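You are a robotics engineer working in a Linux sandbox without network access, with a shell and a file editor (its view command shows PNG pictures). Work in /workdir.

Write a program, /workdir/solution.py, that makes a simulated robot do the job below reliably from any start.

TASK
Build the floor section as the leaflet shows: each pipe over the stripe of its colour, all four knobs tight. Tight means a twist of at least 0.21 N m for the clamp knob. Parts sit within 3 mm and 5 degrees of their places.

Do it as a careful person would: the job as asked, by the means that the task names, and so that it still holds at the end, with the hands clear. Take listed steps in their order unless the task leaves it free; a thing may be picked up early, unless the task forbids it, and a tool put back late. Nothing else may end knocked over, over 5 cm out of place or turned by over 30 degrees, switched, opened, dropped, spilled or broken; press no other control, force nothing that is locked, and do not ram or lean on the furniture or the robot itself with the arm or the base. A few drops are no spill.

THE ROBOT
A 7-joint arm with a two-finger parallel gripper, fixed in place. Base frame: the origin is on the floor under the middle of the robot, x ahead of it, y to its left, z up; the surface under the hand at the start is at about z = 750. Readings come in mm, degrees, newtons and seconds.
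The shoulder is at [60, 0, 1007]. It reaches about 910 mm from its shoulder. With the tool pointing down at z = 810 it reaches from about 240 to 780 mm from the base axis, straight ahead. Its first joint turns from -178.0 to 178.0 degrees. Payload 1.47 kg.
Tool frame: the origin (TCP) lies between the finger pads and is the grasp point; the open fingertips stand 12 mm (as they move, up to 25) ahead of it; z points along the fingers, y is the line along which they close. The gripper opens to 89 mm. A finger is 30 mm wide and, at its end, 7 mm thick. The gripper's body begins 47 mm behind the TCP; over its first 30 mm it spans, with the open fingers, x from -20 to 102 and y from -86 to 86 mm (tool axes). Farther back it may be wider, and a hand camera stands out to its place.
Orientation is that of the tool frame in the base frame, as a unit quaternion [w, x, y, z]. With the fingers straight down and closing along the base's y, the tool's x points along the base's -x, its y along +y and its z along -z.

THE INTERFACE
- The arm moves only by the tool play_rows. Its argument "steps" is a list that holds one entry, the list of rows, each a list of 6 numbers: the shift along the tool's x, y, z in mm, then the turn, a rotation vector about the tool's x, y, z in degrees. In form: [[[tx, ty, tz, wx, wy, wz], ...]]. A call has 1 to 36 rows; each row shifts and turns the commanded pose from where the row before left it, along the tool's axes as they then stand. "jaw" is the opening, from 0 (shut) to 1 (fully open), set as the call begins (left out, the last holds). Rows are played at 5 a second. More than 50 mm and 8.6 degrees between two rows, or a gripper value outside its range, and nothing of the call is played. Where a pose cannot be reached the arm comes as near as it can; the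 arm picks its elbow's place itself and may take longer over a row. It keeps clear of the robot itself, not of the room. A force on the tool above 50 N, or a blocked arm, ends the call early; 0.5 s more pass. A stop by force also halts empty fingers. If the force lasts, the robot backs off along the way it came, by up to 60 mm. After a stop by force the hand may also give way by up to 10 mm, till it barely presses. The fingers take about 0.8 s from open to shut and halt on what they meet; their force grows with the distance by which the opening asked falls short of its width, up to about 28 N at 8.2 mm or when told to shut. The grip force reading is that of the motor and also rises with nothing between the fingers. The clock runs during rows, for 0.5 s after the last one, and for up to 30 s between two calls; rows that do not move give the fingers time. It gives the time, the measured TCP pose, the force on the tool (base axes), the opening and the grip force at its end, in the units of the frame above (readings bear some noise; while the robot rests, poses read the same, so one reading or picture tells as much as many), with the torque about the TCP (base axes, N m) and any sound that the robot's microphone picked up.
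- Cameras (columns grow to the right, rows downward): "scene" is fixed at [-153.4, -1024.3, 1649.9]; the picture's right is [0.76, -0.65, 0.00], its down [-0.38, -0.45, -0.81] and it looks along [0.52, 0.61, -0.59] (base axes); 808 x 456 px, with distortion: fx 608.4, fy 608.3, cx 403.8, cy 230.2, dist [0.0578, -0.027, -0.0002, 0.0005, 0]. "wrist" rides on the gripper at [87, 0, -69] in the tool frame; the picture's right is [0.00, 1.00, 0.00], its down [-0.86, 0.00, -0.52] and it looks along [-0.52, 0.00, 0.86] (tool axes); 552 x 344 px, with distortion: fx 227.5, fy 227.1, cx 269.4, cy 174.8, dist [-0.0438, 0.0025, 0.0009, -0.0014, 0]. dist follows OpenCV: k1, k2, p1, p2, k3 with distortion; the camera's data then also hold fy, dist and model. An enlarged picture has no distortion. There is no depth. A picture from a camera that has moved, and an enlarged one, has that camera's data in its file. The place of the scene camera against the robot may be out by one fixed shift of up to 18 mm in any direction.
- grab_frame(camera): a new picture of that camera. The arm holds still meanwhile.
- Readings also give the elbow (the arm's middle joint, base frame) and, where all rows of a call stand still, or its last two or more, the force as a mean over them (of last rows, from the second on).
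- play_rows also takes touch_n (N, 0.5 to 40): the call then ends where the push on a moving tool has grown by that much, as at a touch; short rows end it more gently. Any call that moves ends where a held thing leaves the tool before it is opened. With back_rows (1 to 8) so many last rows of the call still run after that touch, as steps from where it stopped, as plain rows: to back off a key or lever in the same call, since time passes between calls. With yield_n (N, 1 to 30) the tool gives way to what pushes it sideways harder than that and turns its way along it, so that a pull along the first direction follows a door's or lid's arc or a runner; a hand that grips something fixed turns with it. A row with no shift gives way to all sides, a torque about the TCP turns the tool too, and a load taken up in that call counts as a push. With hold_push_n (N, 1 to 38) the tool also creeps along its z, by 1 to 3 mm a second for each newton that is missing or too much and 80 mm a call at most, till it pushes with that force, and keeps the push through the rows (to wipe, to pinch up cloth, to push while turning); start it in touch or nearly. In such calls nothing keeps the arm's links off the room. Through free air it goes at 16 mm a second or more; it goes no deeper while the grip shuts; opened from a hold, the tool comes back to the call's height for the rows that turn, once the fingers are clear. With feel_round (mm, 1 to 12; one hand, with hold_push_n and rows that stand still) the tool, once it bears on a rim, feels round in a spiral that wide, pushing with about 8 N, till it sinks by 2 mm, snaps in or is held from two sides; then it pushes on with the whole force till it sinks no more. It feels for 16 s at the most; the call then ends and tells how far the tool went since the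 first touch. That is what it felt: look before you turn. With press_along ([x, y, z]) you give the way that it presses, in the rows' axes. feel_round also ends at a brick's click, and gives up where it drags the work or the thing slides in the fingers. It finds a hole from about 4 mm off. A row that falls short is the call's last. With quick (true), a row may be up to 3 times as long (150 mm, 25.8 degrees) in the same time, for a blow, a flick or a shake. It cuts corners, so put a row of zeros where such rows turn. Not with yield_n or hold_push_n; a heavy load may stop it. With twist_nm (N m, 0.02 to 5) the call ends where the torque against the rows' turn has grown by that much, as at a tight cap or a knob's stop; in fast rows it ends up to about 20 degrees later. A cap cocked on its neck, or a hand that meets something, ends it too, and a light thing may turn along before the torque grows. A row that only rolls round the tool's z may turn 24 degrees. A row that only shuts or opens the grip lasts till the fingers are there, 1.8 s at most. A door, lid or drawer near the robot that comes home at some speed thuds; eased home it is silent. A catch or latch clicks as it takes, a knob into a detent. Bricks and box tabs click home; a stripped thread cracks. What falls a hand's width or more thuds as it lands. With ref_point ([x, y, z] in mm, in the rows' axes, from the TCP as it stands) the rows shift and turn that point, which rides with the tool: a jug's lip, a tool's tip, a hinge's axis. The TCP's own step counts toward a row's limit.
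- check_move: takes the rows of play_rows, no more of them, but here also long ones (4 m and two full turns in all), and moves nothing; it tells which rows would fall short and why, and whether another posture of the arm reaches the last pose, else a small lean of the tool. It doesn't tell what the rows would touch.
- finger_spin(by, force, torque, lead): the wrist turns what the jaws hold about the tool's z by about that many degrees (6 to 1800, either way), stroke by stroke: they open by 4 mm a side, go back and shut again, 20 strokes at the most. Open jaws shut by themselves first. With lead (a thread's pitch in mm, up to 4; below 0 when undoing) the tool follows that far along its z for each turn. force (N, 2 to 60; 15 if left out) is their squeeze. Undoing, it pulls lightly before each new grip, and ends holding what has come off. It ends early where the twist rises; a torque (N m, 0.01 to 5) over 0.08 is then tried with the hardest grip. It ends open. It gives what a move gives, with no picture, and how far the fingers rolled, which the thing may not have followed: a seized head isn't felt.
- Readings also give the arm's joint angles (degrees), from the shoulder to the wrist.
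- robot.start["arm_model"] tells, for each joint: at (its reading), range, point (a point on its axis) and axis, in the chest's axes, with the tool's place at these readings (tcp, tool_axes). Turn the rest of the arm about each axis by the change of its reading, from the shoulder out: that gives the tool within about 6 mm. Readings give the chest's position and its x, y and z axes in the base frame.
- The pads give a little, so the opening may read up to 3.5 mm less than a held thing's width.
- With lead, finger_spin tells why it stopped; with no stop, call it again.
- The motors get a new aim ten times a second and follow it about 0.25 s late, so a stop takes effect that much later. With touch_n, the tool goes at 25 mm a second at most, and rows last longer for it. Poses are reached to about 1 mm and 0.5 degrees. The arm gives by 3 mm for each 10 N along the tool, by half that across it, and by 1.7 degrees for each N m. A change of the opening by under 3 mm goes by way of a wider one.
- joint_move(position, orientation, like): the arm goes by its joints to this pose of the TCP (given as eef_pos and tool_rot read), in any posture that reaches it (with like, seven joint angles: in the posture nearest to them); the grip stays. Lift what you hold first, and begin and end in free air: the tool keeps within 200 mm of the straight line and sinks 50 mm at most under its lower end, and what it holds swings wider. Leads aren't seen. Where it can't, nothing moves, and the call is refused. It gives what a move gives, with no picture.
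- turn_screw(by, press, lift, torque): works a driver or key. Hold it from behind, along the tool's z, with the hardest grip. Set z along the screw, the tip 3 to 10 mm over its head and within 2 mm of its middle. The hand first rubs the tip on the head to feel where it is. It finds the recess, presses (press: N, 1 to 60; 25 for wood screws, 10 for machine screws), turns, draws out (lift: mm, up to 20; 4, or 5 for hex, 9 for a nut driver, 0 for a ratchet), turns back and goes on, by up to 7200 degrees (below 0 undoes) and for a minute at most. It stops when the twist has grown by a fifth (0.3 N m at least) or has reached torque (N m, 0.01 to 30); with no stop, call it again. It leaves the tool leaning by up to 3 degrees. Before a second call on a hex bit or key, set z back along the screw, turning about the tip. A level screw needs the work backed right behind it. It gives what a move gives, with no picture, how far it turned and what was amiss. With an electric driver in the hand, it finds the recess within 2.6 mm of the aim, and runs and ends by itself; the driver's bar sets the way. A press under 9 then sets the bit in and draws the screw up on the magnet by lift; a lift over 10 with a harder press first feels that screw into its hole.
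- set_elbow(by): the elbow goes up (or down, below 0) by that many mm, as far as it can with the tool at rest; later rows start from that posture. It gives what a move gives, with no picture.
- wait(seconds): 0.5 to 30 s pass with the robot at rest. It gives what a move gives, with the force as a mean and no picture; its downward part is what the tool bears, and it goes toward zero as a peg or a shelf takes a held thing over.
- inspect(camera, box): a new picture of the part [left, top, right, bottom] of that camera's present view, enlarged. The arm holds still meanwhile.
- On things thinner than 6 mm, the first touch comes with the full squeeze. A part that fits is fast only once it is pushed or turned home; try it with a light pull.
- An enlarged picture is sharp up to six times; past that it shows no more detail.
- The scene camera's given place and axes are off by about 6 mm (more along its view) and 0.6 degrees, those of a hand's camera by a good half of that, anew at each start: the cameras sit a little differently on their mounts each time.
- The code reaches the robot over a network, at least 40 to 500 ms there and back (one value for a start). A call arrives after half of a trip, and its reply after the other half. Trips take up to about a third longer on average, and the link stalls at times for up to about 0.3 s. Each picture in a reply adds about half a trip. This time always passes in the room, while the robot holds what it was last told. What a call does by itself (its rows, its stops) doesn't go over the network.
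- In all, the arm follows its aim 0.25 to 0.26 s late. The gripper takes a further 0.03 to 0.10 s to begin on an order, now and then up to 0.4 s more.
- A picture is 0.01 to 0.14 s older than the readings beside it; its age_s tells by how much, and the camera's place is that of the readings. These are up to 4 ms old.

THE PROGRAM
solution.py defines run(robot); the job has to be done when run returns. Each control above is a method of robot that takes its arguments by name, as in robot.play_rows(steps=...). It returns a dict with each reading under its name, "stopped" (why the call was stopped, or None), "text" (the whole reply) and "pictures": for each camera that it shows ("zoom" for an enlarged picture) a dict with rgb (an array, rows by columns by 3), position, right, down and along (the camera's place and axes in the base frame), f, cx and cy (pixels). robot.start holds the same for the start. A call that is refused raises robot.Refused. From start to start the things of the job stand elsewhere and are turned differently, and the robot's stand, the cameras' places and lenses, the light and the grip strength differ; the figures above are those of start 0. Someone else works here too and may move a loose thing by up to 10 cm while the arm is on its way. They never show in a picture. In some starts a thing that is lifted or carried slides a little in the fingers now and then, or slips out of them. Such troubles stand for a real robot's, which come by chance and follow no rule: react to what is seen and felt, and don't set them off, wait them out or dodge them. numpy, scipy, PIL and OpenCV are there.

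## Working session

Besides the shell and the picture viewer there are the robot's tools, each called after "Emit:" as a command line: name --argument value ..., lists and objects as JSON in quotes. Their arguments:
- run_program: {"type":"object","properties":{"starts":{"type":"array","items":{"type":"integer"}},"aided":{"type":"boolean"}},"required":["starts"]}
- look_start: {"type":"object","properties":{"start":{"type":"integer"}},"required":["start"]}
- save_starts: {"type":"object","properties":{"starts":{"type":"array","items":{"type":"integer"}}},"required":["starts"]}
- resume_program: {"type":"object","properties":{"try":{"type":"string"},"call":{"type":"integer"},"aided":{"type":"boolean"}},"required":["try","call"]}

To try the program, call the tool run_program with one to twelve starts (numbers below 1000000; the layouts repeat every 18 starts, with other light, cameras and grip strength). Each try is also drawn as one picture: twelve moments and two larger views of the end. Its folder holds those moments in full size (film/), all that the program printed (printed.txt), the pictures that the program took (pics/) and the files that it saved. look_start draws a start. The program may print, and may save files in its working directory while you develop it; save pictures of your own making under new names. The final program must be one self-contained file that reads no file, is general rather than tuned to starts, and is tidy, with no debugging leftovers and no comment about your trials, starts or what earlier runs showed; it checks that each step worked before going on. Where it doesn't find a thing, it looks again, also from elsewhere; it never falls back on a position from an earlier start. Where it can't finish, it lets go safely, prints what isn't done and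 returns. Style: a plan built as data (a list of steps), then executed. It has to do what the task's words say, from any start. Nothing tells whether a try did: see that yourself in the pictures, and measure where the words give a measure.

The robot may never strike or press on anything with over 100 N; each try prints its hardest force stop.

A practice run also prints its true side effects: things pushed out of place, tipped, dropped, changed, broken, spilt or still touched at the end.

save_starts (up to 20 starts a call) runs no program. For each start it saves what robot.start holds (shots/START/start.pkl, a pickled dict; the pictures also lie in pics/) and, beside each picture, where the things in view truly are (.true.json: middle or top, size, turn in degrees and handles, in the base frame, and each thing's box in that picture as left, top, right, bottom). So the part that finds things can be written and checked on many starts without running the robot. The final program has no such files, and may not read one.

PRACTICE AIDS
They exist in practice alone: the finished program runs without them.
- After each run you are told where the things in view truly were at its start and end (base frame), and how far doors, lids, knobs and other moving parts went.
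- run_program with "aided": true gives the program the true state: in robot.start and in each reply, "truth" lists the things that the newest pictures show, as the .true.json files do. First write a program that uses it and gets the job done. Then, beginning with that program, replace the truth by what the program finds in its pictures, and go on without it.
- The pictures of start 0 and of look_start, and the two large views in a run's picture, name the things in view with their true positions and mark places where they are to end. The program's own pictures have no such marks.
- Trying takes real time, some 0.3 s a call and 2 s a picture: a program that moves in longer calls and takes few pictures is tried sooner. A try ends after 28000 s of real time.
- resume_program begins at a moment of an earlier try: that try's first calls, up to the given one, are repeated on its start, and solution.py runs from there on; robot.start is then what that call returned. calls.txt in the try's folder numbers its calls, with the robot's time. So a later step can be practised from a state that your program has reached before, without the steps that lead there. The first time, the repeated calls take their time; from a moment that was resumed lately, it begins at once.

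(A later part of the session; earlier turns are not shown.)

```bash
cd /workdir; sh exp/keep.sh 021; cat src/00_head.py src/10_arm.py
```

```text
"""Builds the floor section: dowels, joists, pipes, guards, battens and clamp knobs.

The hand camera is calibrated on the stripes of the base, the table is surveyed, and a plan
(a list of steps, one for each part) is built and carried out. Lengths are mm, angles degrees.
"""
import collections
import copy
import functools
import itertools
import math
from dataclasses import dataclass, field

import cv2
import numpy as np
from scipy.optimize import least_squares
from scipy.spatial import ConvexHull
from scipy.spatial.transform import Rotation

UP = np.array([0.0, 0.0, 1.0])


class Trouble(Exception):
    """An attempt went wrong; the message says what was seen or felt."""


# ----------------------------------------------------------------------------- geometry

def frame(position=(0, 0, 0), rotation=np.eye(3)):
    result = np.eye(4)
    result[:3, :3], result[:3, 3] = rotation, position
    return result


def turn(vector):
    """The rotation matrix of a rotation vector in degrees."""
    return cv2.Rodrigues(np.radians(np.asarray(vector, float)))[0]


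def turn_of(rotation):
    return Rotation.from_matrix(rotation).as_rotvec(degrees=True)


def level(position, yaw=0.0):
    return frame(position, turn([0, 0, yaw]))


def pointing(heading, tilt=0.0):
    """Tool axes: fingers down, camera toward `heading`, leaning by `tilt` toward the camera."""
    return turn([0, 0, heading]) @ np.diag([1.0, -1.0, -1.0]) @ turn([0, tilt, 0])


def shifted(pose, vector):
    return frame(pose[:3, 3] + vector, pose[:3, :3])


def apply(pose, points):
    return np.asarray(points, float) @ pose[:3, :3].T + pose[:3, 3]


def inverse(pose):
    return frame(-pose[:3, 3] @ pose[:3, :3], pose[:3, :3].T)


def yaw_of(pose):
    return math.degrees(math.atan2(pose[1, 0], pose[0, 0]))


def wrap(angle, period=360.0):
    return (angle + period / 2) % period - period / 2


def length(vector):
    return float(np.linalg.norm(vector))


def unit(vectors):
    return vectors / np.maximum(np.linalg.norm(vectors, axis=-1, keepdims=True), 1e-9)


def apart(a, b):
    """The horizontal distance between two poses."""
    return length(a[:2, 3] - b[:2, 3])


def corners(low, high):
    return np.array(list(itertools.product(*zip(low, high))), float)


def ring(radius, z, middle=(0, 0), count=24):
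    """A closed anticlockwise circle."""
    angle = np.linspace(0, 2 * math.pi, count + 1)
    return np.c_[middle[0] + radius * np.cos(angle), middle[1] + radius * np.sin(angle), 0 * angle + z]


def rectangle(x0, x1, y0, y1, z):
    """A closed anticlockwise rectangle."""
    return np.array([[x0, y0, z], [x1, y0, z], [x1, y1, z], [x0, y1, z], [x0, y0, z]], float)


def shell(low, high, spacing):
    """Points all over the faces of a block."""
    lines = [np.linspace(a, b, math.ceil((b - a) / spacing) + 1) for a, b in zip(low, high)]
    grid = np.stack(np.meshgrid(*lines), axis=-1).reshape(-1, 3)
    return grid[((grid == low) | (grid == high)).any(axis=1)]


class Box:
    """A solid block, from `low` to `high` in the axes of `pose`."""

    def __init__(self, pose, low, high):
        self.pose = pose @ frame(np.add(low, high) / 2)
        self.half = np.subtract(high, low) / 2
        self.corners = apply(pose, corners(low, high))
        self.low, self.high = self.bounds = np.array([self.corners.min(axis=0), self.corners.max(axis=0)])
        self.back = inverse(self.pose)

    def distance(self, points):
        """Signed distances of points from the surface."""
        out = np.abs(apply(self.back, points)) - self.half
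        return np.linalg.norm(np.maximum(out, 0), axis=-1) + np.minimum(out.max(axis=-1), 0)

    def hides(self, eye, points):
        start = apply(self.back, eye)
        ray = apply(self.back, points) - start + 1e-9
        one, two = (-self.half - start) / ray, (self.half - start) / ray
        enter, leave = np.minimum(one, two).max(axis=-1), np.maximum(one, two).min(axis=-1)
        return (enter < leave) & (enter < 0.99) & (leave > 0)


def among(boxes, points, margin=0.0):
    """The boxes that reach into the space round the points."""
    if not len(boxes) or not len(points):
        return []
    bounds = np.array([box.bounds for box in boxes])
    near = (bounds[:, 0] < points.max(axis=0) + margin) & (bounds[:, 1] > points.min(axis=0) - margin)
    return list(itertools.compress(boxes, near.all(axis=1)))


def hidden(eye, points, boxes):
    """Which of the points the boxes hide from the eye."""
    result = np.zeros(len(points), bool)
    for box in among(boxes, np.vstack([points, eye])):
        result |= box.hides(eye, points)
    return result


def clearance(points, boxes, most=25.0):
    """How far each point is from the nearest of the boxes, up to `most`."""
    least = np.full(len(points), float(most))
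    for box in among(boxes, points, most):
        near = ((points > box.low - most) & (points < box.high + most)).all(axis=1)
        least[near] = np.minimum(least[near], box.distance(points[near]))
    return least

# ----------------------------------------------------------------------------- the arm

FULL_OPENING = 89.0
CAMERA = np.array([87.0, 0.0, -69.0])  # its nominal place in the tool's axes


def tip_length(opening):
    """How far the fingertips stand ahead of the TCP; the fingers swing on 55 mm links."""
    sine = 0.645 - (FULL_OPENING - opening) / 110
    return 12 + 55 * (math.sqrt(1 - sine * sine) - 0.764)


def finger_blocks(opening):
    """The fingers and their links as blocks (low corner, high corner) in tool axes, the tips first."""
    gap, tip = opening / 2, tip_length(opening)
    finger = [(10, 7, 4, 0), (15, 7, 42, 3.5), (10, 13.5, 42, 12), (17, 19, 75, 39), (8, 33, 62, 48), (8, 42, 100, 60)]
    return [((-x, min(s * gap, s * (gap + y)), tip - top), (x, max(s * gap, s * (gap + y)), tip - foot))
            for x, y, top, foot in finger for s in (-1, 1)]


BODY_BLOCKS = [((-21, -51, -80), (21, 51, -47)), ((-38, -51, -150), (38, 51, -77)), ((-57, -19, -120), (-30, 19, -77)),
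               ((72, -19, -105), (108, 19, -58)), ((30, -9, -140), (80, 9, -85)), ((-46, -46, -300), (46, 46, -150))]
HAND_CORNERS = np.vstack([corners(*block) for block in finger_blocks(40)[:4] + BODY_BLOCKS])


@functools.cache
def hand_points(opening):
    """Points on the fingertips, and points on the rest of the hand."""
    fingers = finger_blocks(opening)
    return (np.vstack([shell(*block, 4) for block in fingers[:6]]),
            np.vstack([shell(*block, 10) for block in fingers[6:] + BODY_BLOCKS[:-1]] + [shell(*BODY_BLOCKS[-1], 20)]))


class Chain:
    """The kinematics of the arm, with the elbow kept up."""

    def __init__(self, start):
        model = start["arm_model"]
        chest = frame(start["chest position"], np.transpose(start["chest axes"]))
        self.zero, self.limits = np.array(model["at"]), np.array(model["range"]) + [3, -3]
        self.points = apply(chest, model["point"])
        self.axes = unit(np.array(model["axis"]) @ chest[:3, :3].T)
        self.tool = chest @ frame(model["tcp"], Rotation.from_matrix(np.transpose(model["tool_axes"])).as_matrix())
        self.shoulder = self.points[0]

    def forward(self, joints):
        """The tool's pose, and a point and the axis of each joint."""
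        moved, points, axes = np.eye(4), np.zeros((7, 3)), np.zeros((7, 3))
        for i in range(7):
            points[i], axes[i] = apply(moved, self.points[i]), moved[:3, :3] @ self.axes[i]
            rotation = turn(axes[i] * (joints[i] - self.zero[i]))
            moved = frame(points[i] - rotation @ points[i], rotation) @ moved
        return moved @ self.tool, points, axes

    def bearing(self, point):
        return math.degrees(math.atan2(point[1] - self.shoulder[1], point[0] - self.shoulder[0]))

    def radius(self, point):
        return length(point[:2] - self.shoulder[:2])

    def polar(self, pose):
        """Radius, bearing, height, heading against the bearing, and the two angles of lean."""
        bearing = self.bearing(pose[:3, 3])
        local = turn([0, 0, -bearing]) @ pose[:3, :3]
        lean = unit(np.cross(local[:, 2], UP)) * math.degrees(math.acos(min(1, -local[2, 2])))
        return np.r_[self.radius(pose[:3, 3]), bearing, pose[2, 3], yaw_of(turn(-lean) @ local), lean[:2]]

    def from_polar(self, polar):
        radius, bearing, z, heading, *lean = polar
        return level([*self.shoulder[:2], z], bearing) @ frame([radius, 0, 0], turn([*lean, 0]) @ pointing(heading))

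    def solve(self, pose, seed=None):
        """Joint angles that reach the pose with some room to spare, or None."""
        wrist = apply(pose, [0, 0, -247])
        if length(wrist - self.shoulder) > 730:
            return None
        if seed is None:
            bearing = self.bearing(wrist)
            seed = [bearing, 5, 0, 100, 0, 70, -self.polar(pose)[3]]
        joints = np.array(seed, float)
        for _ in range(30):
            now, points, axes = self.forward(joints)
            error = np.r_[(pose[:3, 3] - now[:3, 3]) / 5, turn_of(pose[:3, :3] @ now[:3, :3].T), -0.05 * joints[2]]
            if np.abs(error[:6]).max() < 0.1:
                return joints if length(points[4] - self.shoulder) < 642 else None
            slope = np.vstack([np.radians(np.cross(axes, now[:3, 3] - points).T) / 5, axes.T, 0.05 * np.eye(7)[2]])
            step = np.linalg.solve(slope.T @ slope + 1e-3 * np.eye(7), slope.T @ error)
            joints = np.clip(joints + step * min(1, 25 / np.abs(step).max()), *self.limits.T)
        return None


def between(start, goal, stride, swing=8.0):
    """Poses on the straight way to the goal, at most `stride` mm and `swing` degrees apart."""
    shift, rotation = goal[:3, 3] - start[:3, 3], turn_of(goal[:3, :3] @ start[:3, :3].T)
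    count = max(1, math.ceil(length(shift) / stride), math.ceil(length(rotation) / swing))
    return [frame(start[:3, 3] + shift * i / count, turn(rotation * i / count) @ start[:3, :3])
            for i in range(1, count + 1)]


def nearest_on(path, pose):
    """The pose on a path of rows that lies nearest to the given one."""
    poses = [point for a, b in zip(path, path[1:]) for point in [a, *between(a, b, 0.1)]]
    return min(poses, key=lambda point: length(point[:3, 3] - pose[:3, 3]))


class Arm:
    """Plays rows between absolute poses, and keeps the latest readings."""

    def __init__(self, robot):
        self.robot, self.chain = robot, Chain(robot.start)
        self.read(robot.start)
        self.aim = self.pose  # the commanded pose, from which rows count
        self.aim_known = True
        self.lately = self.pose  # where the tool was a moment before its last move ended

    def read(self, reply):
        w, x, y, z = reply["tool_rot"]
        self.pose = frame(reply["eef_pos"], Rotation.from_quat([x, y, z, w]).as_matrix())
        self.joints, self.opening = np.array(reply["joint angles"]), reply["opening"]
        self.force = np.array(reply.get("mean force", reply["force"]))
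        self.stopped, self.text = reply["stopped"], reply["text"]

    @staticmethod
    def rows(path):
        steps = [inverse(a) @ b for a, b in zip(path, path[1:])]
        return [[round(float(value), 4) for value in np.r_[step[:3, 3], turn_of(step[:3, :3])]] for step in steps]

    def play(self, poses, opening=None, **options):
        """Plays the poses as rows. True if nothing stopped them."""
        if opening is not None:
            options["jaw"] = opening / FULL_OPENING
        for first in range(0, len(poses), 36):
            path = [self.aim, *poses[first:first + 36]]
            self.read(self.robot.play_rows(steps=[self.rows(path)], **options))
            self.lately = path[max(0, int(np.argmin([apart(pose, self.pose) for pose in path])) - 2)]
            if "row's line" in self.text:
                self.aim = nearest_on(path, self.pose)
            elif self.stopped or "hold_push_n" in options:
                self.aim, self.aim_known = self.pose, False
            else:
                self.aim = path[-1]
            if self.stopped:
                return False
        return True

    def move(self, goal, stride=45.0, **options):
        return self.play(between(self.aim, goal, stride), **options)

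    def home_in(self, goal):
        """Nudges the aim till the tool is where it should be, to a few tenths of a mm."""
        for _ in range(3):
            miss = inverse(self.pose) @ goal
            if length((goal - self.pose)[:2, 3]) < 0.4 and length(turn_of(miss[:3, :3])) < 0.3:
                return
            self.move(self.aim @ miss, 4)

    def grip(self, opening):
        self.play([self.aim], opening)

    def spin(self, **options):
        self.read(self.robot.finger_spin(**options))
        self.aim, self.aim_known = self.pose, False

    def jump(self, goal):
        """Goes by the joints, into the posture with the elbow up; the aim is then known again."""
        joints = self.chain.solve(goal)
        if joints is None:
            return
        x, y, z, w = Rotation.from_matrix(goal[:3, :3]).as_quat()
        try:
            self.read(self.robot.joint_move(position=goal[:3, 3].tolist(), orientation=[w, x, y, z], like=joints.tolist()))
        except self.robot.Refused:
            return
        self.aim, self.aim_known = (self.pose, False) if self.stopped else (goal, True)
```

```bash
cd /workdir; cat src/20_vision.py src/30_parts.py
```

```text
# ----------------------------------------------------------------------------- seeing

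# Tints: weights on log red, green and blue, by which a part stands out from what is behind it.
LIGHT = np.array([0.4, 0.4, 0.2])
PALE = np.array([1.0, 0.0, 0.0])
GREEN = np.array([0.0, 1.0, 0.0])
WOODY = np.array([1.0, 0.0, -1.0])
RUDDY = np.array([1.0, -1.0, 0.0]) * 1.5
BLUISH = -WOODY
GAMMA = 2.0
FAINT = 0.05  # the least step in tint that counts as an edge


def sample(image, spots):
    """The image at the spots (..., n, 2); NaN outside it."""
    grid = spots.reshape(-1, spots.shape[-2], 2).astype(np.float32)
    parts = [cv2.remap(image, grid[i:i + 30000], None, cv2.INTER_LINEAR, borderValue=(np.nan,) * 4)
             for i in range(0, len(grid), 30000)]
    return np.concatenate(parts).reshape(spots.shape[:-1] + image.shape[2:])


def camera_axes(picture):
    return Rotation.from_matrix(np.c_[picture["right"], picture["down"], picture["along"]]).as_matrix()


class View:
    """An undistorted picture, with the place of its camera."""

    def __init__(self, picture, mount_error):
        self.given = frame(picture["position"], camera_axes(picture))
        self.focal, self.centre = picture["f"], np.array([picture["cx"], picture["cy"]])
        self.image = cv2.GaussianBlur((picture["rgb"].astype(np.float32) + 12) ** GAMMA, (0, 0), 0.6)
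        self.correct(mount_error)

    def correct(self, mount_error):
        self.camera = self.given @ frame(mount_error[:3], turn(mount_error[3:]))
        self.eye = self.camera[:3, 3]

    def project(self, points):
        seen = (points - self.eye) @ self.camera[:3, :3]
        return seen[..., :2] / np.maximum(seen[..., 2:], 1.0) * self.focal + self.centre

    def rays(self, spots):
        flat = (np.asarray(spots, float) - self.centre) / self.focal
        return unit(np.concatenate([flat, np.ones_like(flat[..., :1])], axis=-1) @ self.camera[:3, :3].T)

    def ground(self, spots, z):
        """Where the rays through the spots meet the level z."""
        rays = self.rays(spots)
        return self.eye + rays * (z - self.eye[2]) / np.minimum(rays[..., 2:], -0.05)

    def tinted(self, tint):
        return np.log(self.image) @ (tint / GAMMA).astype(np.float32)

    def segments(self):
        """The two ends of each straight edge."""
        detector, found = cv2.createLineSegmentDetector(quant=1.2), [np.zeros((0, 2, 2))]
        for tint in (LIGHT, WOODY):
            image = self.tinted(tint)
            ends = detector.detect(np.nan_to_num((image - np.nanmedian(image)) * 100 + 150).clip(0, 255).astype(np.uint8))[0]
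            found += [] if ends is None else [ends.reshape(-1, 2, 2)]
        ends = np.concatenate(found)
        return ends[np.linalg.norm(ends[:, 1] - ends[:, 0], axis=1) > 13]

    def scale(self, point):
        """Pixels for each mm at that point."""
        return self.focal / max((point - self.eye) @ self.camera[:3, 2], 1.0)

    def colour(self, points):
        """The log colour at the points."""
        return np.log(sample(self.image, self.project(np.atleast_2d(points)))) / GAMMA

    def brightness(self):
        return np.nanpercentile(self.tinted(LIGHT)[::4, ::4], 70)

    def shows(self, point):
        return bool(np.isfinite(self.colour(point)).all())

    def blank(self, points):
        """Ignores what lies behind the convex body with these corners."""
        mask = np.zeros(self.image.shape[:2], np.uint8)
        cv2.fillConvexPoly(mask, cv2.convexHull(np.round(self.project(points)).astype(np.int32)), 1)
        self.image[mask > 0] = np.nan


@dataclass
class Line:
    """A path on a face of a part, which is the stronger in `tint` on the path's left.

    Where the side face beyond the path is in view, it is the stronger in `crease`.
    """
    path: np.ndarray
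    tint: np.ndarray = field(default_factory=LIGHT.copy)
    crease: np.ndarray = field(default_factory=LIGHT.copy)
    normal: np.ndarray = field(default_factory=UP.copy)

    def placed(self, pose):
        return Line(apply(pose, self.path), self.tint, self.crease, pose[:3, :3] @ self.normal)

    def marks(self, spacing):
        for a, b in zip(self.path, self.path[1:]):
            count = max(1, round(length(b - a) / spacing))
            for share in (np.arange(count) + 0.5) / count:
                yield a + (b - a) * share, unit(b - a), self.normal, self.tint, self.crease


class Look:
    """How a thing shows in pictures: lines, and the silhouette of convex bodies. With `either`, any step counts."""

    def __init__(self, lines=(), bodies=(), tint=LIGHT, either=False, spacing=4.0):
        self.lines, self.bodies, self.tint, self.either, self.spacing = list(lines), bodies, tint, either, spacing
        self.marks = np.reshape([mark for line in lines for mark in line.marks(spacing)], (-1, 5, 3)).transpose(1, 0, 2)
        self.outward = np.cross(self.marks[1], self.marks[2])

    def anywhere(self):
        """The same look, for a part in front of things of any colour."""
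        look = copy.copy(self)
        look.either = True
        return look

    def edges(self, view, pose):
        """Edge points in the part's axes, their outward normals in the picture, and their tints."""
        points, ways, faces, tints, creases = self.marks
        toward = unit(apply(inverse(pose), view.eye) - points)
        facing = (toward * faces).sum(axis=1)
        tints = np.where(((toward * self.outward).sum(axis=1) > 0.12 * facing)[:, None], creases, tints)
        along = unit(view.project(apply(pose, points + ways)) - view.project(apply(pose, points)))
        found = [(points[facing > 0.2], (along[:, ::-1] * [-1, 1])[facing > 0.2], tints[facing > 0.2])]
        outlines = [self.outline(view, pose, body) for body in self.bodies]
        for points, normals, spots in outlines:
            free = np.ones(len(points), bool)
            for _, other_normals, other_spots in outlines:
                if other_spots is not spots:
                    free &= (spots @ other_normals.T - (other_spots * other_normals).sum(axis=1)).max(axis=1) > 0.5
            found.append((points[free], normals[free], np.tile(self.tint, (free.sum(), 1))))
        return [np.concatenate(column) for column in zip(*found)]

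    def outline(self, view, pose, body):
        """Points round the silhouette of a convex body, with their normals and their spots in the picture."""
        spots = view.project(apply(pose, body))
        order = cv2.convexHull(spots.astype(np.float32), returnPoints=False).ravel()
        sides = np.roll(spots[order], -1, axis=0) - spots[order]
        lengths = np.linalg.norm(sides, axis=1) / view.scale(pose[:3, 3])
        count = int(np.clip(lengths.sum() / self.spacing, 24, 160))
        reach = np.r_[0, np.cumsum(np.minimum(lengths, 0.14 * lengths.sum()))]  # so that the ends of a long thing count too
        at = np.interp((np.arange(count) + 0.5) / count * reach[-1], reach, np.arange(len(reach)))
        side, share = at.astype(int), (at % 1)[:, None]
        points = body[order[side]] * (1 - share) + body[np.roll(order, -1)[side]] * share
        return points, unit(sides[side])[:, ::-1] * [1, -1], view.project(apply(pose, points))

    def visible(self, view, pose, screens):
        points, normals, tints = self.edges(view, pose)
        keep = ~hidden(view.eye, apply(pose, points), screens)
        return points[keep], normals[keep], tints[keep]

    def contrast(self, view, spots, normals, tints, width, profile=False):
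        """The relative step in tint across each edge; along a profile, one brightness serves for all."""
        inner, outer = sample(view.image, spots - normals * width), sample(view.image, spots + normals * width)
        mean = (inner + outer) / 2
        step = (inner - outer) / (mean.mean(axis=0) if profile else mean) / GAMMA
        return np.sqrt((step ** 2).mean(axis=-1)) if self.either else (step * tints).sum(axis=-1)


def nudged(pose, twist, axes=np.eye(3), pivot=None):
    """The pose shifted along the given axes, and turned about the pivot or else about its own middle."""
    pivot = pose[:3, 3] if pivot is None else pivot
    return frame(pivot + axes @ twist[:3], turn(axes @ twist[3:])) @ shifted(pose, -pivot)


def sweep(views, look, pose, twists, width, axes=np.eye(3), screens=()):
    """How well the edges of the part fit at each of the twists of the pose, `width` mm being forgiven."""
    rotations = Rotation.from_rotvec(twists[:, 3:] @ axes.T, degrees=True).as_matrix() @ pose[:3, :3]
    places = pose[:3, 3] + twists[:, :3] @ axes.T
    total, count = np.zeros(len(twists)), np.zeros(len(twists))
    for view in views:
        points, normals, tints = look.visible(view, pose, screens)
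        if len(points):
            spots = view.project(points @ rotations.transpose(0, 2, 1) + places[:, None])
            step = look.contrast(view, spots, normals, tints, max(1.2, width * view.scale(pose[:3, 3])))
            total += np.nansum(step / (np.abs(step) + 3 * FAINT), axis=1)
            count += np.isfinite(step).sum(axis=1)
    return total / np.maximum(count, max(0.6 * count.max(), 1))


def lattice(spans, steps):
    """All twists within the spans, so many steps apart."""
    ranges = [np.arange(-round(span / step), round(span / step) + 1) * step for span, step in zip(spans, steps)]
    return np.stack(np.meshgrid(*ranges, indexing="ij"), axis=-1).reshape(-1, 6).astype(float)


def trace(view, look, pose, reach, screens=()):
    """Finds the part's edges within `reach` mm of where they are expected.

    Gives the points, their normals, the spots found and whether each edge was there at all.
    """
    points, normals, tints = look.visible(view, pose, screens)
    if not len(points):
        return points, normals, normals, np.zeros(0, bool)
    scale = view.scale(pose[:3, 3])
    reach, width = max(reach * scale, 2.0), max(1.0, 0.35 * scale)
    offsets = np.linspace(-reach, reach, 2 * min(math.ceil(2 * reach), 30) + 1)
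    spots = view.project(apply(pose, points))
    step = look.contrast(view, spots + normals * offsets[:, None, None], normals, tints, width, True).T
    seen = np.isfinite(step).all(axis=1)
    step = np.nan_to_num(step)
    best = (step * (1 - 0.4 * (offsets / reach) ** 2)).argmax(axis=1)
    height = step[np.arange(len(step)), best]
    weight = np.maximum(step - 0.7 * height[:, None], 0) * (np.abs(offsets - offsets[best, None]) <= width + 0.6)
    offset = weight @ offsets / np.maximum(weight.sum(axis=1), 1e-9)
    sharp = (height > FAINT) & (np.minimum(step[:, 0], step[:, -1]) < 0.7 * height)
    sharp &= (best > 0) & (best < len(offsets) - 1)
    return points[seen], normals[seen], (spots + normals * offset[:, None])[seen], sharp[seen]


def misfit(view, pose, traced):
    points, normals, spots, sharp = traced
    return ((view.project(apply(pose, points)) - spots) * normals).sum(axis=1)[sharp]


@dataclass
class Fit:
    pose: np.ndarray
    support: float  # the share of the edges in view that were found in their places
    count: int      # how many edge points were in view

    def merit(self):
        return (self.support - 0.5) * self.count


def settle(views, look, pose, freedom, reach=2.0, axes=np.eye(3), screens=(), pivot=None):
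    """Fits the pose to the edges. `freedom` tells how far it is free along and about each axis."""
    if not views:
        return Fit(pose, 0.0, 0)
    freedom = np.asarray(freedom, float)
    free = np.flatnonzero(freedom)
    basis, first, amounts = np.diag(freedom)[:, free], pose, np.zeros(len(free))
    scales = [view.scale(pose[:3, 3]) for view in views]
    slack = [max(0.35, 0.6 / scale) * scale for scale in scales]

    def errors(trial, traces):
        moved = nudged(first, basis @ trial, axes, pivot)
        return np.concatenate([misfit(view, moved, traced) / give for view, traced, give in zip(views, traces, slack)])

    for near in (reach, (reach + 1) / 2, 1.0):
        traces = [trace(view, look, pose, near, screens) for view in views]
        for _ in range(4):
            now = errors(amounts, traces)
            slope = np.stack([(errors(amounts + 0.01 * e, traces) - now) / 0.01 for e in np.eye(len(free))], axis=1)
            weighted = slope.T / (1 + (now / near) ** 2) ** 2
            amounts -= np.linalg.solve(weighted @ slope + 4 * np.eye(len(free)), weighted @ now + 4 * amounts)
        pose = nudged(first, basis @ amounts, axes, pivot)
    count = sum(len(traced[0]) for traced in traces)
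    return Fit(pose, float((np.abs(errors(amounts, traces)) < 1.8).sum() / max(count, 1)), count)


def locate(views, look, pose, spans, steps, axes=np.eye(3), screens=(), freedom=None):
    """Searches round the pose, then fits the best place."""
    twists = lattice(spans, steps)
    width = max(step for span, step in zip(spans[:3], steps) if span) * 0.7
    scores = [sweep(views, look, pose, some, width, axes, screens) for some in np.array_split(twists, len(twists) // 4000 + 1)]
    best = twists[np.concatenate(scores).argmax()]
    return settle(views, look, nudged(pose, best, axes), spans if freedom is None else freedom,
                  max(1.5, 1.5 * width), axes, screens)



# ----------------------------------------------------------------------------- the kit

TABLE = 750.0  # roughly; the true height is felt
BASE_THICKNESS = 26.0
STUD_HEIGHT = 91.0
JOIST_ROWS = (-125.0, 0.0, 125.0)
HOLES = [(x, y) for x in JOIST_ROWS for y in (60.0, -60.0)]
BATTEN_ROWS = (68.0, -68.0)
STUDS = [(x, y) for y in BATTEN_ROWS for x in (-60.0, 60.0)]
STRIPE_ROWS = (-18.0, 18.0)  # red, blue


def cylinder(radius, half, chamfer=0.0):
    return np.vstack([ring(r, s * z) for r, z in ((radius, half - chamfer), (radius - chamfer, half)) for s in (-1, 1)])


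def knob_rim(z, inset=0.0):
    angle = np.radians(np.add.outer(np.arange(0, 360, 60), [-14, -7, 0, 7, 14]).ravel())
    radius = np.tile([15.9, 16.75, 17.0, 16.75, 15.9], 6) - inset
    return np.c_[radius * np.cos(angle), radius * np.sin(angle), 0 * angle + z]


def turned(*vectors):
    """The pose after these turns, each about the axes that the one before has left."""
    return frame(rotation=functools.reduce(np.matmul, map(turn, vectors), np.eye(3)))


def faces(lines, *poses):
    return [line.placed(pose) for pose in poses for line in lines]


def slab(x, y, z, *tints):
    return Line(rectangle(-x, x, -y, y, z), *tints)


def bores(radius, z, middles):
    return [Line(ring(radius, z, middle, 16)[::-1]) for middle in middles]


def stripes(*tints):
    return [Line(rectangle(-100, 100, y - 6, y + 6, 0), tint, tint) for y, tint in zip(STRIPE_ROWS, tints)]


AS_IT_IS, OVER = turned(), turned([180, 0, 0])
SIDES = turned([90, 0, 0]), turned([0, 0, 180], [90, 0, 0])
ENDS = turned([0, 90, 0]), turned([0, -90, 0])

STRIPES = Look(stripes(RUDDY, BLUISH), spacing=3.0)
BASE = Look(stripes(-GREEN, -GREEN) + [slab(150, 95, 0, PALE)] + bores(6.2, 0, HOLES))
HOLE = Look([Line(ring(6.2, -2, count=32)[::-1])])  # in the axes of a seated dowel
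LEAFLET = Look(bodies=[np.array([[x, y, z] for x, z in ((0, 0), (150, 260)) for y in (-210, 210)], float)], tint=BLUISH)

JOIST_TOP = [Line(rectangle(a, b, -18.7, 18.7, 31.5), PALE, PALE) for a, b in ((-92.4, -26.6), (-9.4, 9.4), (26.6, 92.4))]
JOIST_SIDE = Line(np.array([[x, y, 19] for x, y in [
    (-92.5, -31), (92.5, -31), (92.5, 31), (26.6, 31), (26.6, 14.5), (9.4, 14.5), (9.4, 31),
    (-9.4, 31), (-9.4, 14.5), (-26.6, 14.5), (-26.6, 31), (-92.5, 31), (-92.5, -31)]]))
JOIST_FACES = (JOIST_TOP + faces([JOIST_SIDE], *SIDES) + faces([slab(31, 18.7, 93)], *ENDS)
               + faces([slab(92.4, 18.7, 31.5)] + bores(6.2, 31.5, [(-60, 0), (60, 0)]), OVER))
GUARD_TOP = [slab(39.8, 21.6, 9.25)]
GUARD_LEGS = [Line(rectangle(x, x + 12, y, y + 2.5, 9.25)) for x in (-40, 28) for y in (-22, 19.5)]
GUARD_FACES = GUARD_TOP + faces([slab(39.8, 21.6, -7.5)] + GUARD_LEGS, OVER)
BATTEN_TOP = [slab(149.7, 24.75, 9, RUDDY)] + bores(5.5, 9, [(-60, 0), (60, 0)])
BATTEN_FACES = faces(BATTEN_TOP, AS_IT_IS, OVER) + faces([slab(149.7, 8.75, 25)], *SIDES)
KNOB_BODIES = [np.vstack([knob_rim(9.6, 1.5), knob_rim(8.1), knob_rim(-1.2), knob_rim(-2.6, 1.5)]), cylinder(10, 4) - 6 * UP]
KNOB_RING = [Line(ring(6.2, 10, count=20), PALE, PALE), Line(ring(4.05, 10, count=12)[::-1], PALE, PALE)]


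@dataclass(eq=False)
class Kind:
    """A kind of part. Its axes: z up as it stands in the section, x along its greatest width."""
    name: str
    size: tuple
    shade: tuple            # (tint, least, most): its colour against the table's
    look: Look              # as it stands upright
    all_round: Look = None  # as it lies any way, if that is another
    strips: tuple = ()      # its long faces: (width, their height over its middle, its turn when they face up)
    round: bool = False     # about its z
    depth: float = 12.0     # how far the fingertips reach down its sides
    offsets: tuple = (0,)   # where along it the fingers may take hold, the best first
    entry: float = 18.0     # how far above its seat it first meets the section
    drop: float = 0.0       # how far above its seat it may be let go
    rolls: tuple = (0,)     # how far the hand may roll about its x to take it
    ends: tuple = ()        # the offsets that serve when it has fallen over, if those are others
    stopover: tuple = ()    # the turn from upright in which it is set down if one move can't right it

    def box(self, pose, margin=0.0):
        half = np.divide(self.size, 2) + margin
        return Box(pose, -half, half)

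    def points(self):
        """Points on its outside."""
        half = np.divide(self.size, 2)
        return np.vstack(self.look.bodies) if self.round else shell(-half, half, 8)

    def plain(self, pose):
        """Of the poses that are all one for this kind, the one that is nearest to upright."""
        if self in (DOWEL, BATTEN) and pose[2, 2] < 0:
            pose = pose @ OVER
        if self in (RED_PIPE, BLUE_PIPE):
            return pose @ turned([math.degrees(math.atan2(-pose[2, 1], pose[2, 2])), 0, 0])
        if self is DOWEL or (self is KNOB and abs(pose[2, 2]) < 0.95):
            spin, step = math.degrees(math.atan2(pose[2, 1], pose[2, 0])), 60 if self is KNOB else 1e-6
            return pose @ turned([0, 0, spin - wrap(spin - 90, step) - 90])
        return pose

    def turns(self):
        """The turns after which it sits in the same way."""
        yaws = range(0, 360, 15 if self.round else 180)
        return [turned([0, 0, yaw], [flip, 0, 0]) for flip in ((0, 180) if self in (DOWEL, BATTEN) else (0,)) for yaw in yaws]


DOWEL = Kind("dowel", (10, 10, 40), (WOODY, 0.2, 1.3), Look(bodies=[cylinder(4.8, 20, 1)], tint=WOODY, spacing=2.0),
             strips=[(9.6, 0, ENDS[0])], round=True, depth=17, offsets=(11, -11), drop=7)
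JOIST = Kind("joist", (186, 38, 63), (WOODY, 0.03, 0.7), Look(JOIST_TOP, tint=PALE), Look(JOIST_FACES, either=True, spacing=5.0),
             strips=[(37.4, 31.5, AS_IT_IS), (37.4, 31.5, OVER), (62, 19, SIDES[0]), (62, 19, turned([-90, 0, 0]))],
             depth=28, offsets=(0, 35, -35, 65, -65), entry=22, stopover=(0, 90, 0))
RED_PIPE, BLUE_PIPE = (
    Kind(name, (320, 16, 16), (tint, 0.6, 9), Look(bodies=[cylinder(8, 160)[:, ::-1]], tint=tint, spacing=3.0),
         strips=[(16, 0, AS_IT_IS)], offsets=(74, -74, 48, -48, 140, -140), entry=17, rolls=(0, 12, -12, 24, -24))
    for name, tint in (("red pipe", RUDDY), ("blue pipe", BLUISH)))
GUARD = Kind("guard", (80, 44, 18.5), (WOODY, -1, 0.3), Look(GUARD_TOP, either=True, spacing=3.0),
             Look(GUARD_FACES, either=True, spacing=3.0), strips=[(43.2, 9.25, AS_IT_IS), (43.2, -7.5, OVER)],
             depth=5, offsets=(0, 20, -20), entry=17, drop=2.5, ends=(32, -32), stopover=(0, 60, 0))
BATTEN = Kind("batten", (300, 50, 18), (RUDDY, 0.2, 1.0), Look(BATTEN_TOP, tint=RUDDY, spacing=5.0),
              Look(BATTEN_FACES, either=True, spacing=5.0), strips=[(49.5, 9, AS_IT_IS), (17.5, 25, SIDES[0])],
              offsets=(0, 25, -25, 90, -90), entry=28, stopover=(55, 0, 0))
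KNOB = Kind("knob", (33, 33, 20), (LIGHT, -9, -0.4), Look(KNOB_RING, KNOB_BODIES, -LIGHT, spacing=2.0),
            round=True, entry=10, drop=7.5, stopover=(90, 0, 0))
KIT = {RED_PIPE: 1, BLUE_PIPE: 1, JOIST: 3, BATTEN: 2, GUARD: 3, KNOB: 4, DOWEL: 6}

# The dowel holder and the pipe rest: their blocks, measured from the middle of their tops, and their other lines.
FIXTURES = [([((-92, -18, -20), (92, 18, 0))], bores(5.8, 0, [(x, 0) for x in range(-75, 76, 30)])),
            ([((-102, -6, -16), (102, 6, -11))] + [((x - 8, low, -16), (x + 8, high, 0)) for x in (-110, 110)
                                                   for low, high in ((-40, -33), (-13.5, 13.5), (33, 40))], [])]


@dataclass(eq=False)
class Part:
    kind: Kind
    pose: np.ndarray
    sure: bool = True  # whether it was seen clearly

    def box(self, margin=0.0):
        return self.kind.box(self.pose, margin)

    def upright(self):
        return self.pose[2, 2] > 0.995

    def look(self):
        return self.kind.look if self.upright() else self.kind.all_round or self.kind.look

    def lies_under(self, box):
        half, rising = np.multiply(self.kind.size, 0.38), np.abs(self.pose[2, :3]).argmax()
        low, high = -half, half.copy()
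        low[rising] = high[rising] = self.kind.size[rising] / 2 * np.sign(self.pose[2, rising])
        top = apply(self.pose, shell(low, high, 8))
        return min(box.distance(top + UP * rise).min() for rise in range(0, 60, 10)) < -1.5


@dataclass(eq=False)
class Step:
    """Does one thing with the part that belongs in a seat, a pose in the axes of the base's top face."""
    action: str
    name: str
    kind: Kind = None
    seat: np.ndarray = None


def leaflet_plan():
    """The steps of the leaflet, in its order."""
    stages = [(DOWEL, [level([x, y, 2]) for x, y in HOLES]),
              (JOIST, [level([x, 0, 31.5], 90) for x in JOIST_ROWS]),
              (RED_PIPE, [level([0, STRIPE_ROWS[0], 54])]),
              (BLUE_PIPE, [level([0, STRIPE_ROWS[1], 54])]),
              (GUARD, [level([x, 0, 56], 90) for x in JOIST_ROWS]),
              (BATTEN, [level([0, y, 72]) for y in BATTEN_ROWS]),
              (KNOB, [level([x, y, 91]) for x, y in STUDS])]
    steps = [Step("fit", f"{kind.name} {number}", kind, seat) for kind, seats in stages for number, seat in enumerate(seats, 1)]
    steps += [Step("tighten", step.name, step.kind, step.seat) for step in steps if step.kind is KNOB]
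    return steps + [Step("inspect", "the section")]
```

```bash
cd /workdir; cat src/35_find.py
```

```text
# ----------------------------------------------------------------------------- finding things

class Chart:
    """A grid over a part of the table, in which views are laid over one another."""

    def __init__(self, views, low, high, screens=(), step=2.0):
        self.views, self.low, self.high, self.screens, self.step = views, low, high, screens, step
        self.xy = np.stack(np.meshgrid(np.arange(low[0], high[0], step), np.arange(low[1], high[1], step)), axis=-1)

    def covers(self, pose):
        return bool((pose[:2, 3] > self.low).all() and (pose[:2, 3] < self.high).all())

    def cells(self, z):
        return np.dstack([self.xy, z + 0 * self.xy[..., 0]])

    def layers(self, z, tint):
        """For each view, how strong each cell would be in the tint if it were at the height z."""
        cells = self.cells(z)
        for view in self.views:
            layer = sample(view.tinted(tint), view.project(cells))
            seen = np.isfinite(layer)
            seen[seen] = ~hidden(view.eye, cells[seen], self.screens)
            yield np.where(seen, layer, np.nan)

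    def peaks(self, score, apart_by, least, most):
        """The highest cells, so many mm apart."""
        score, size = np.nan_to_num(score).astype(np.float32), 2 * round(apart_by / self.step) + 1
        tops = np.argwhere((score >= cv2.dilate(score, np.ones((size, size)))) & (score > least))
        return sorted(map(tuple, tops), key=lambda cell: -score[cell])[:most]

    def slopes(self, z, tint, power):
        """The direction of the edges at the height z as a complex number, the mean of all views."""
        total, count = 0, 0
        for layer in self.layers(z, tint):
            along_y, along_x = np.gradient(cv2.GaussianBlur(layer, (0, 0), 0.8))
            slope = along_x + 1j * along_y
            seen, slope = np.isfinite(slope), np.nan_to_num(slope)
            total, count = total + (slope / (np.abs(slope) + FAINT * 0.6)) ** power, count + seen
        return total / np.maximum(count, 1)

    def matches(self, look, z, period, most):
        """The best level poses at the height z for the lines of `look`, which repeat after a turn by `period`."""
        points, tints, power = look.marks[0], look.marks[3], 2 if look.either else 1
        spots, inward = points[:, 0] + 1j * points[:, 1], -look.outward[:, 0] - 1j * look.outward[:, 1]
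        margin, (rows, columns) = int(np.abs(spots).max() / self.step) + 2, self.xy.shape[:2]
        fields = [(np.pad(self.slopes(z, tint, power).astype(np.complex64), margin), (tints == tint).all(axis=1))
                  for tint in np.unique(tints, axis=0)]
        best, best_yaw = np.full((rows, columns), -1.0, np.float32), np.zeros((rows, columns))
        for yaw in np.arange(0, period, math.degrees(1.5 / margin)):
            spin, score = np.exp(1j * math.radians(yaw)), np.zeros((rows, columns), np.float32)
            for values, chosen in fields:
                for cell, normal in zip(np.round(spots[chosen] * spin / self.step), (inward[chosen] * spin) ** power):
                    x, y = int(cell.real) + margin, int(cell.imag) + margin
                    window = values[y:y + rows, x:x + columns]
                    score += window.real * np.float32(normal.real) + window.imag * np.float32(normal.imag)
            best_yaw[score > best] = yaw
            best = np.maximum(best, score)
        return [level([*self.xy[cell], z], best_yaw[cell]) for cell in self.peaks(best / len(points), 12, 0.1, most)]

    def blobs(self, z, tint, radius):
        """The points at the heights z where a patch of about that radius stands out in the tint, the clearest first."""
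        total, count = 0, 0
        for layer in self.layers(z, tint):
            seen, size = np.isfinite(layer).astype(np.float32), 0.65 * radius / self.step
            inner, outer = (cv2.GaussianBlur(np.nan_to_num(layer), (0, 0), blur) / cv2.GaussianBlur(seen, (0, 0), blur).clip(1e-3)
                            for blur in (size, 2 * size))
            total, count = total + seen * (inner - outer), count + seen
        cells = self.cells(z)
        return np.reshape([cells[cell] for cell in self.peaks(total / np.maximum(count, 1), radius, 0.012, 400)], (-1, 3))


def clarity(view, ends):
    """How clearly the view shows an edge along each of the lines; NaN where it can't tell."""
    spots = view.project(ends[:, :1] + (ends[:, 1:] - ends[:, :1]) * np.linspace(0.1, 0.9, 8)[:, None])
    normals = unit(spots[:, -1:] - spots[:, :1])[..., ::-1] * [1, -1]
    step = Look(either=True).contrast(view, spots, normals, None, 1.5)
    seen = np.isfinite(step).sum(axis=1)
    return np.nansum(step / (step + 3 * FAINT), axis=1) / np.where(seen > 3, seen, np.nan)


def matched_edges(one, two):
    """The lines in space that would explain a straight edge in each of the two views."""
    rays = [view.rays(view.segments) for view in (one, two)]
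    planes = [unit(np.cross(pair[:, 0], pair[:, 1])) for pair in rays]
    i, j = np.nonzero(np.abs(planes[0] @ planes[1].T - 0.74) < 0.25)  # neither the same plane nor opposed

    def cut(view, pairs, other, normals):
        reach = (normals @ (other.eye - view.eye))[:, None] / ((pairs * normals[:, None]).sum(axis=2) + 1e-9)
        return view.eye + pairs * reach.clip(0, 2000)[..., None]

    first, second = cut(one, rays[0][i], two, planes[1][j]), cut(two, rays[1][j], one, planes[0][i])
    way = first[:, 1:] - first[:, :1]
    shares = (((second - first[:, :1]) * way).sum(axis=2) / ((way ** 2).sum(axis=2) + 1e-9)).clip(0, 1)
    shared = (shares[:, 1] - shares[:, 0]) * np.linalg.norm(way[:, 0], axis=1)
    return (first[:, :1] + way * shares[..., None])[shared > 12]


def between_edges(ends, worth, width, size):
    """The strips of that width and at most that size that lie between two of the lines.

    Gives, the worthiest first, the pose of each and how far along it the middle of the whole may lie.
    """
    ways, middles = unit(ends[:, 1] - ends[:, 0]), ends.mean(axis=1)
    spans = np.linalg.norm(ends[:, 1] - ends[:, 0], axis=1)
    i, j = np.nonzero(np.triu(np.abs(ways @ ways.T) > 0.99, 1))
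    x = unit(ways[i] * spans[i, None] ** 2 + ways[j] * (spans[j] ** 2 * np.sign((ways[i] * ways[j]).sum(axis=1)))[:, None])
    along = ((np.concatenate([ends[i], ends[j]], axis=1) - middles[i, None]) * x[:, None]).sum(axis=2)
    across = middles[j] - middles[i] - x * along[:, 2:].mean(axis=1, keepdims=True)
    slack = size - np.ptp(along, axis=1)
    fits = (np.abs(np.linalg.norm(across, axis=1) - width) < 2.2 + width / 40) & (slack > -6)
    for k in sorted(np.flatnonzero(fits), key=lambda k: -worth[i[k]] * worth[j[k]]):
        z = unit(np.cross(x[k], across[k]))
        z = z if z[2] > 0 else -z
        middle = middles[i[k]] + across[k] / 2 + x[k] * (along[k].min() + along[k].max()) / 2
        yield frame(middle, np.c_[x[k], np.cross(z, x[k]), z]), max(slack[k], 0) / 2 + 3


def flattened(pose):
    """The pose, turned till the steepest of its axes is vertical."""
    rising = np.abs(pose[2, :3]).argmax()
    axis = pose[:3, rising] * np.sign(pose[2, rising])
    return frame(pose[:3, 3], turn(unit(np.cross(axis, UP)) * math.degrees(math.acos(min(axis[2], 1)))) @ pose[:3, :3])


def table_like(colours):
    """The share of the colours, given against the table's, that could be the table in light or shade."""
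    colours = colours[np.isfinite(colours[:, 0])]
    return np.mean((np.abs(colours @ WOODY) < 0.16) & (colours @ LIGHT > -0.65)) if len(colours) else 1.0


class Finder:
    """Finds parts in a set of views, beside what the scene already holds."""

    def __init__(self, views, scene, *without):
        self.views, self.scene, self.screens = views, scene, scene.boxes(*without)

    def near(self, point, most=4):
        """The views that show the point best: steeply and closely."""
        def merit(view):
            return view.scale(point) * unit(view.eye - point)[2] ** 4
        return sorted((view for view in self.views if view.shows(point)), key=merit, reverse=True)[:most]

    def rated(self, ends, sources):
        """The lines that could be edges of a part, and their worth: their length, as far as other views bear them out."""
        heights = ends[..., 2] - self.scene.floor
        ends = ends[((heights > 0) & (heights < 200)).all(axis=1) & (np.abs(unit(ends[:, 1] - ends[:, 0])[:, 2]) < 0.75)]
        for view in sources:
            ends = ends[~hidden(view.eye, ends.mean(axis=1), self.screens)]
        if not len(ends):
            return ends, np.zeros(0)
        votes = np.array([np.where(hidden(view.eye, ends.mean(axis=1), self.screens), np.nan, clarity(view, ends))
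                          for view in self.views if view not in sources] + [np.full(len(ends), 0.3)])
        return ends, np.nanmean(votes, axis=0) ** 2 * np.linalg.norm(ends[:, 1] - ends[:, 0], axis=1)

    def edges(self):
        """Lines in space that two views show, with their worth."""
        found = [self.rated(matched_edges(*pair), pair) for pair in itertools.combinations(self.views, 2)
                 if pair[0].shows(pair[1].ground(pair[1].centre, self.scene.floor))]
        return [np.concatenate(column) for column in zip((np.zeros((0, 2, 3)), np.zeros(0)), *found)]

    def slid(self, kind, pose, slack):
        """The fit of a part that may lie anywhere within the slack along its length."""
        spans = np.eye(6)[np.argmax(kind.size)] * slack
        return locate(self.near(pose[:3, 3]), kind.all_round or kind.look, pose, spans, [2] * 6, pose[:3, :3], self.screens,
                      [3, 3, 3, 6, 3, 3])

    def flat_fits(self, kind, chart, strip, z):
        """Fits of the part as it would lie at the level z with that face up."""
        width, height, turn_up = strip
        size = max(kind.size)
        face = Look([slab(size / 2, width / 2, 0, kind.look.tint)], either=kind.look.either, spacing=1 + size / 40)
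        poses = chart.matches(face, z + height - apply(turn_up, kind.points())[:, 2].min(), 180, 10 + 2 * KIT[kind])
        return [self.slid(kind, pose @ frame([0, 0, -height]) @ turn_up, size / 8) for pose in poses
                if clearance(pose[None, :3, 3], self.screens)[0] > 0]

    def leaning_fits(self, kind, chart):
        """Fits of the part with one of its long faces between two edges in space."""
        ends, worth = self.edges
        middles, fits = ends.mean(axis=1), []
        free = np.flatnonzero(((middles[:, :2] > chart.low) & (middles[:, :2] < chart.high)).all(axis=1)
                              & (clearance(middles, self.screens, 3) > 2))
        best = free[np.argsort(-worth[free])[:1200]]
        for width, height, turn_up in kind.strips:
            kept = []
            for pose, slack in itertools.islice(between_edges(ends[best], worth[best], width, max(kind.size)), 1500):
                if not height:
                    pose = kind.plain(pose @ turn_up) @ inverse(turn_up)
                if len(kept) < 25 and not any(
                        (np.abs((pose[:3, :3] * other[:3, :3]).sum(axis=0)) > [0.997, 0.98, 0]).all()
                        and (np.abs(apply(inverse(other), pose[:3, 3])) < [reach, 4, 5]).all() for other, reach in kept):
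                    kept.append((pose, slack))
            fits += [self.slid(kind, pose @ frame([0, 0, -height]) @ turn_up, slack) for pose, slack in kept]
        return fits

    def dowel_fits(self, chart):
        """Fits of standing dowels, at patches of their size and colour."""
        points = chart.blobs(self.scene.level_under(chart.cells(self.scene.floor)) + 20, WOODY, 5)
        points = [point for point in points[clearance(points, self.screens) > 3] if self.coloured(DOWEL, frame(point))]
        return [locate(self.near(point), DOWEL.look, frame(point), [8, 8, 0, 0, 0, 0], [1] * 6, screens=self.screens)
                for point in points[:60]]

    def knob_fits(self, chart, z):
        """Fits of knobs at the dark discs above the level z."""
        discs = [pose for pose in chart.matches(Look([Line(ring(15.5, 0), -LIGHT)]), z + 15, 1, 60)
                 if clearance(pose[None, :3, 3], self.screens)[0] > 3 and self.coloured(KNOB, pose)]
        upright = sorted((locate(self.near(disc[:3, 3]), KNOB.look, shifted(disc, -5 * UP), [12, 12, 0, 0, 0, 15], [2, 2, 1, 1, 1, 15],
                                 screens=self.screens) for disc in discs[:20]), key=Fit.merit, reverse=True)
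        return upright + [fit for best in upright[:5] for fit in self.tumbled(KNOB, best.pose[:3, 3])]

    def rough_fits(self, kind, chart):
        """Lists of fits, for the likeliest ways to rest first."""
        if kind is DOWEL:
            yield self.dowel_fits(chart)
        if kind is KNOB:
            for rise in (0, BASE_THICKNESS, 55, 85, 105):
                yield self.knob_fits(chart, self.scene.floor + rise)
        for strip, z in itertools.product(kind.strips, self.scene.levels(kind)):
            yield self.flat_fits(kind, chart, strip, z)
        if kind.strips:
            yield self.leaning_fits(kind, chart)

    def tumbled(self, kind, point):
        """The fits of a knob at about that point, for the ways it could be turned that match best."""
        views, shifts = self.near(point), lattice([6, 6, 6, 0, 0, 0], [3] * 6)
        tried = []
        for tilt, step in ((0, 360), (25, 60), (50, 30), (90, 30), (135, 45), (180, 360)):
            for yaw, spin in itertools.product(range(0, 360, step), (0, 30)):
                pose = frame(point) @ turned([0, 0, yaw], [0, tilt, 0], [0, 0, spin])
                scores = sweep(views, kind.look, pose, shifts, 2, screens=self.screens)
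                tried.append((scores.max(), nudged(pose, shifts[scores.argmax()])))
        tried.sort(key=lambda item: -item[0])
        poses = [pose for _, pose in tried[:3]] + [next(pose for _, pose in tried if pose[2, 2] * sign > 0.99) for sign in (1, -1)]
        return [settle(views, kind.look, pose, [3, 3, 3, 12, 12, 20], 3, pose[:3, :3], self.screens) for pose in poses]

    def refit(self, part, span=4.0):
        """The fit of a part that may have been shifted and turned a little on its support."""
        swing = 30 if part.kind is KNOB else min(20, math.degrees(1.5 * span / max(part.kind.size[:2])))
        if part.kind is DOWEL:
            swing = 0 if abs(part.pose[2, 2]) > 0.9 else 15
        return locate(self.near(part.pose[:3, 3]), part.look(), part.pose, [span, span, 0, 0, 0, swing],
                      [span / 4, span / 4, 1, 1, 1, max(swing / 6, 0.3)], screens=self.screens)

    def finished(self, kind, fit):
        """The fit made exact, and level where the part lies flat on the table or the base."""
        views, look = self.near(fit.pose[:3, 3]), kind.all_round or kind.look
        for reach in (3, 2):
            fit = settle(views, look, fit.pose, [3, 3, 3, 6, 4, 4], reach, fit.pose[:3, :3], self.screens)
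        pose = kind.plain(fit.pose)
        flat = flattened(pose)
        gap = apply(flat, kind.points())[:, 2].min() - self.scene.level_under(pose[:3, 3])
        if abs(gap) < 4 and np.abs(apply(flat, kind.points()) - apply(pose, kind.points())).max() < 5:
            levelled = self.refit(Part(kind, shifted(flat, -gap * UP)), 2)
            if levelled.support > fit.support - 0.1:
                return Fit(levelled.pose, max(levelled.support, fit.support), fit.count)
        return Fit(pose, fit.support, fit.count)

    def coloured(self, kind, pose):
        """Whether the views show the part's colour at the pose."""
        tint, least, most = kind.shade
        inside = apply(pose, np.outer(np.linspace(-0.4, 0.4, 9), np.diag(kind.size)[np.argmax(kind.size)]))
        shades = np.concatenate([np.zeros(0)] + [
            (view.colour(inside) - view.brightness() - self.scene.table_colour)[~hidden(view.eye, inside, self.screens)] @ tint
            for view in self.near(pose[:3, 3])])
        shades = shades[np.isfinite(shades)]
        return len(shades) > 0 and least < np.median(shades) < most

    def possible(self, kind, pose):
        """Whether the part rests on something there, cuts into nothing and doesn't owe its edges to another thing."""
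        points = apply(pose, kind.points())
        height, gap = points[:, 2].min() - self.scene.floor, clearance(points, self.screens).min()
        edges = [apply(pose, (kind.all_round or kind.look).edges(view, pose)[0]) for view in self.near(pose[:3, 3], 1)]
        return (height > -5 and gap > -12 and min(height, gap) < 14 and clearance(pose[None, :3, 3], self.screens)[0] > 0
                and all(np.mean(clearance(seen, self.screens) < 0.3) < 0.45 for seen in edges))

    def find(self, kind, chart, most):
        """Up to so many parts of that kind on the chart. Sure ones are taken at once, doubtful ones at the end."""
        parts, fits = [], []

        def accept(least):
            for fit in sorted(fits, key=Fit.merit, reverse=True):
                if len(parts) < most and fit.support > least and fit.count > 20 and self.possible(kind, fit.pose):
                    parts.append(Part(kind, fit.pose, fit.support > 0.8 and fit.pose[2, 2] > 0.995))
                    parts[-1].fit = fit
                    self.screens = self.screens + [parts[-1].box(1)]

        for rough in self.rough_fits(kind, chart):
            rough = [fit for fit in rough if fit.support > 0.35 and self.coloured(kind, fit.pose)]
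            for fit in sorted(rough, key=Fit.merit, reverse=True)[:8 + 4 * most]:
                fits.append(self.finished(kind, fit))
                fits[-1].support -= 0.1 * sum(other.kind is kind and other.box().distance(fits[-1].pose[:3, 3]) < 0
                                              for other in self.scene.refuted)
            accept(0.88)
            if len(parts) == most:
                break
        accept(0.6)
        return parts

    def fixture(self, blocks, lines, chart):
        """Boxes round the fixture that is made of these blocks, if the views show it."""
        look = Look([Line(rectangle(low[0], high[0], low[1], high[1], high[2]), RUDDY) for low, high in blocks] + lines, spacing=3.0)
        fits = [locate(self.near(pose[:3, 3]), look, pose, [6, 6, 0, 0, 0, 2], [1.5, 1.5, 1, 1, 1, 1], screens=self.screens)
                for pose in chart.matches(look, self.scene.floor - blocks[0][0][2], 180, 8)]
        best = max(fits, key=Fit.merit, default=None)
        self.fit = best
        return [Box(best.pose, *block) for block in blocks] if best and best.support > 0.6 else []
```

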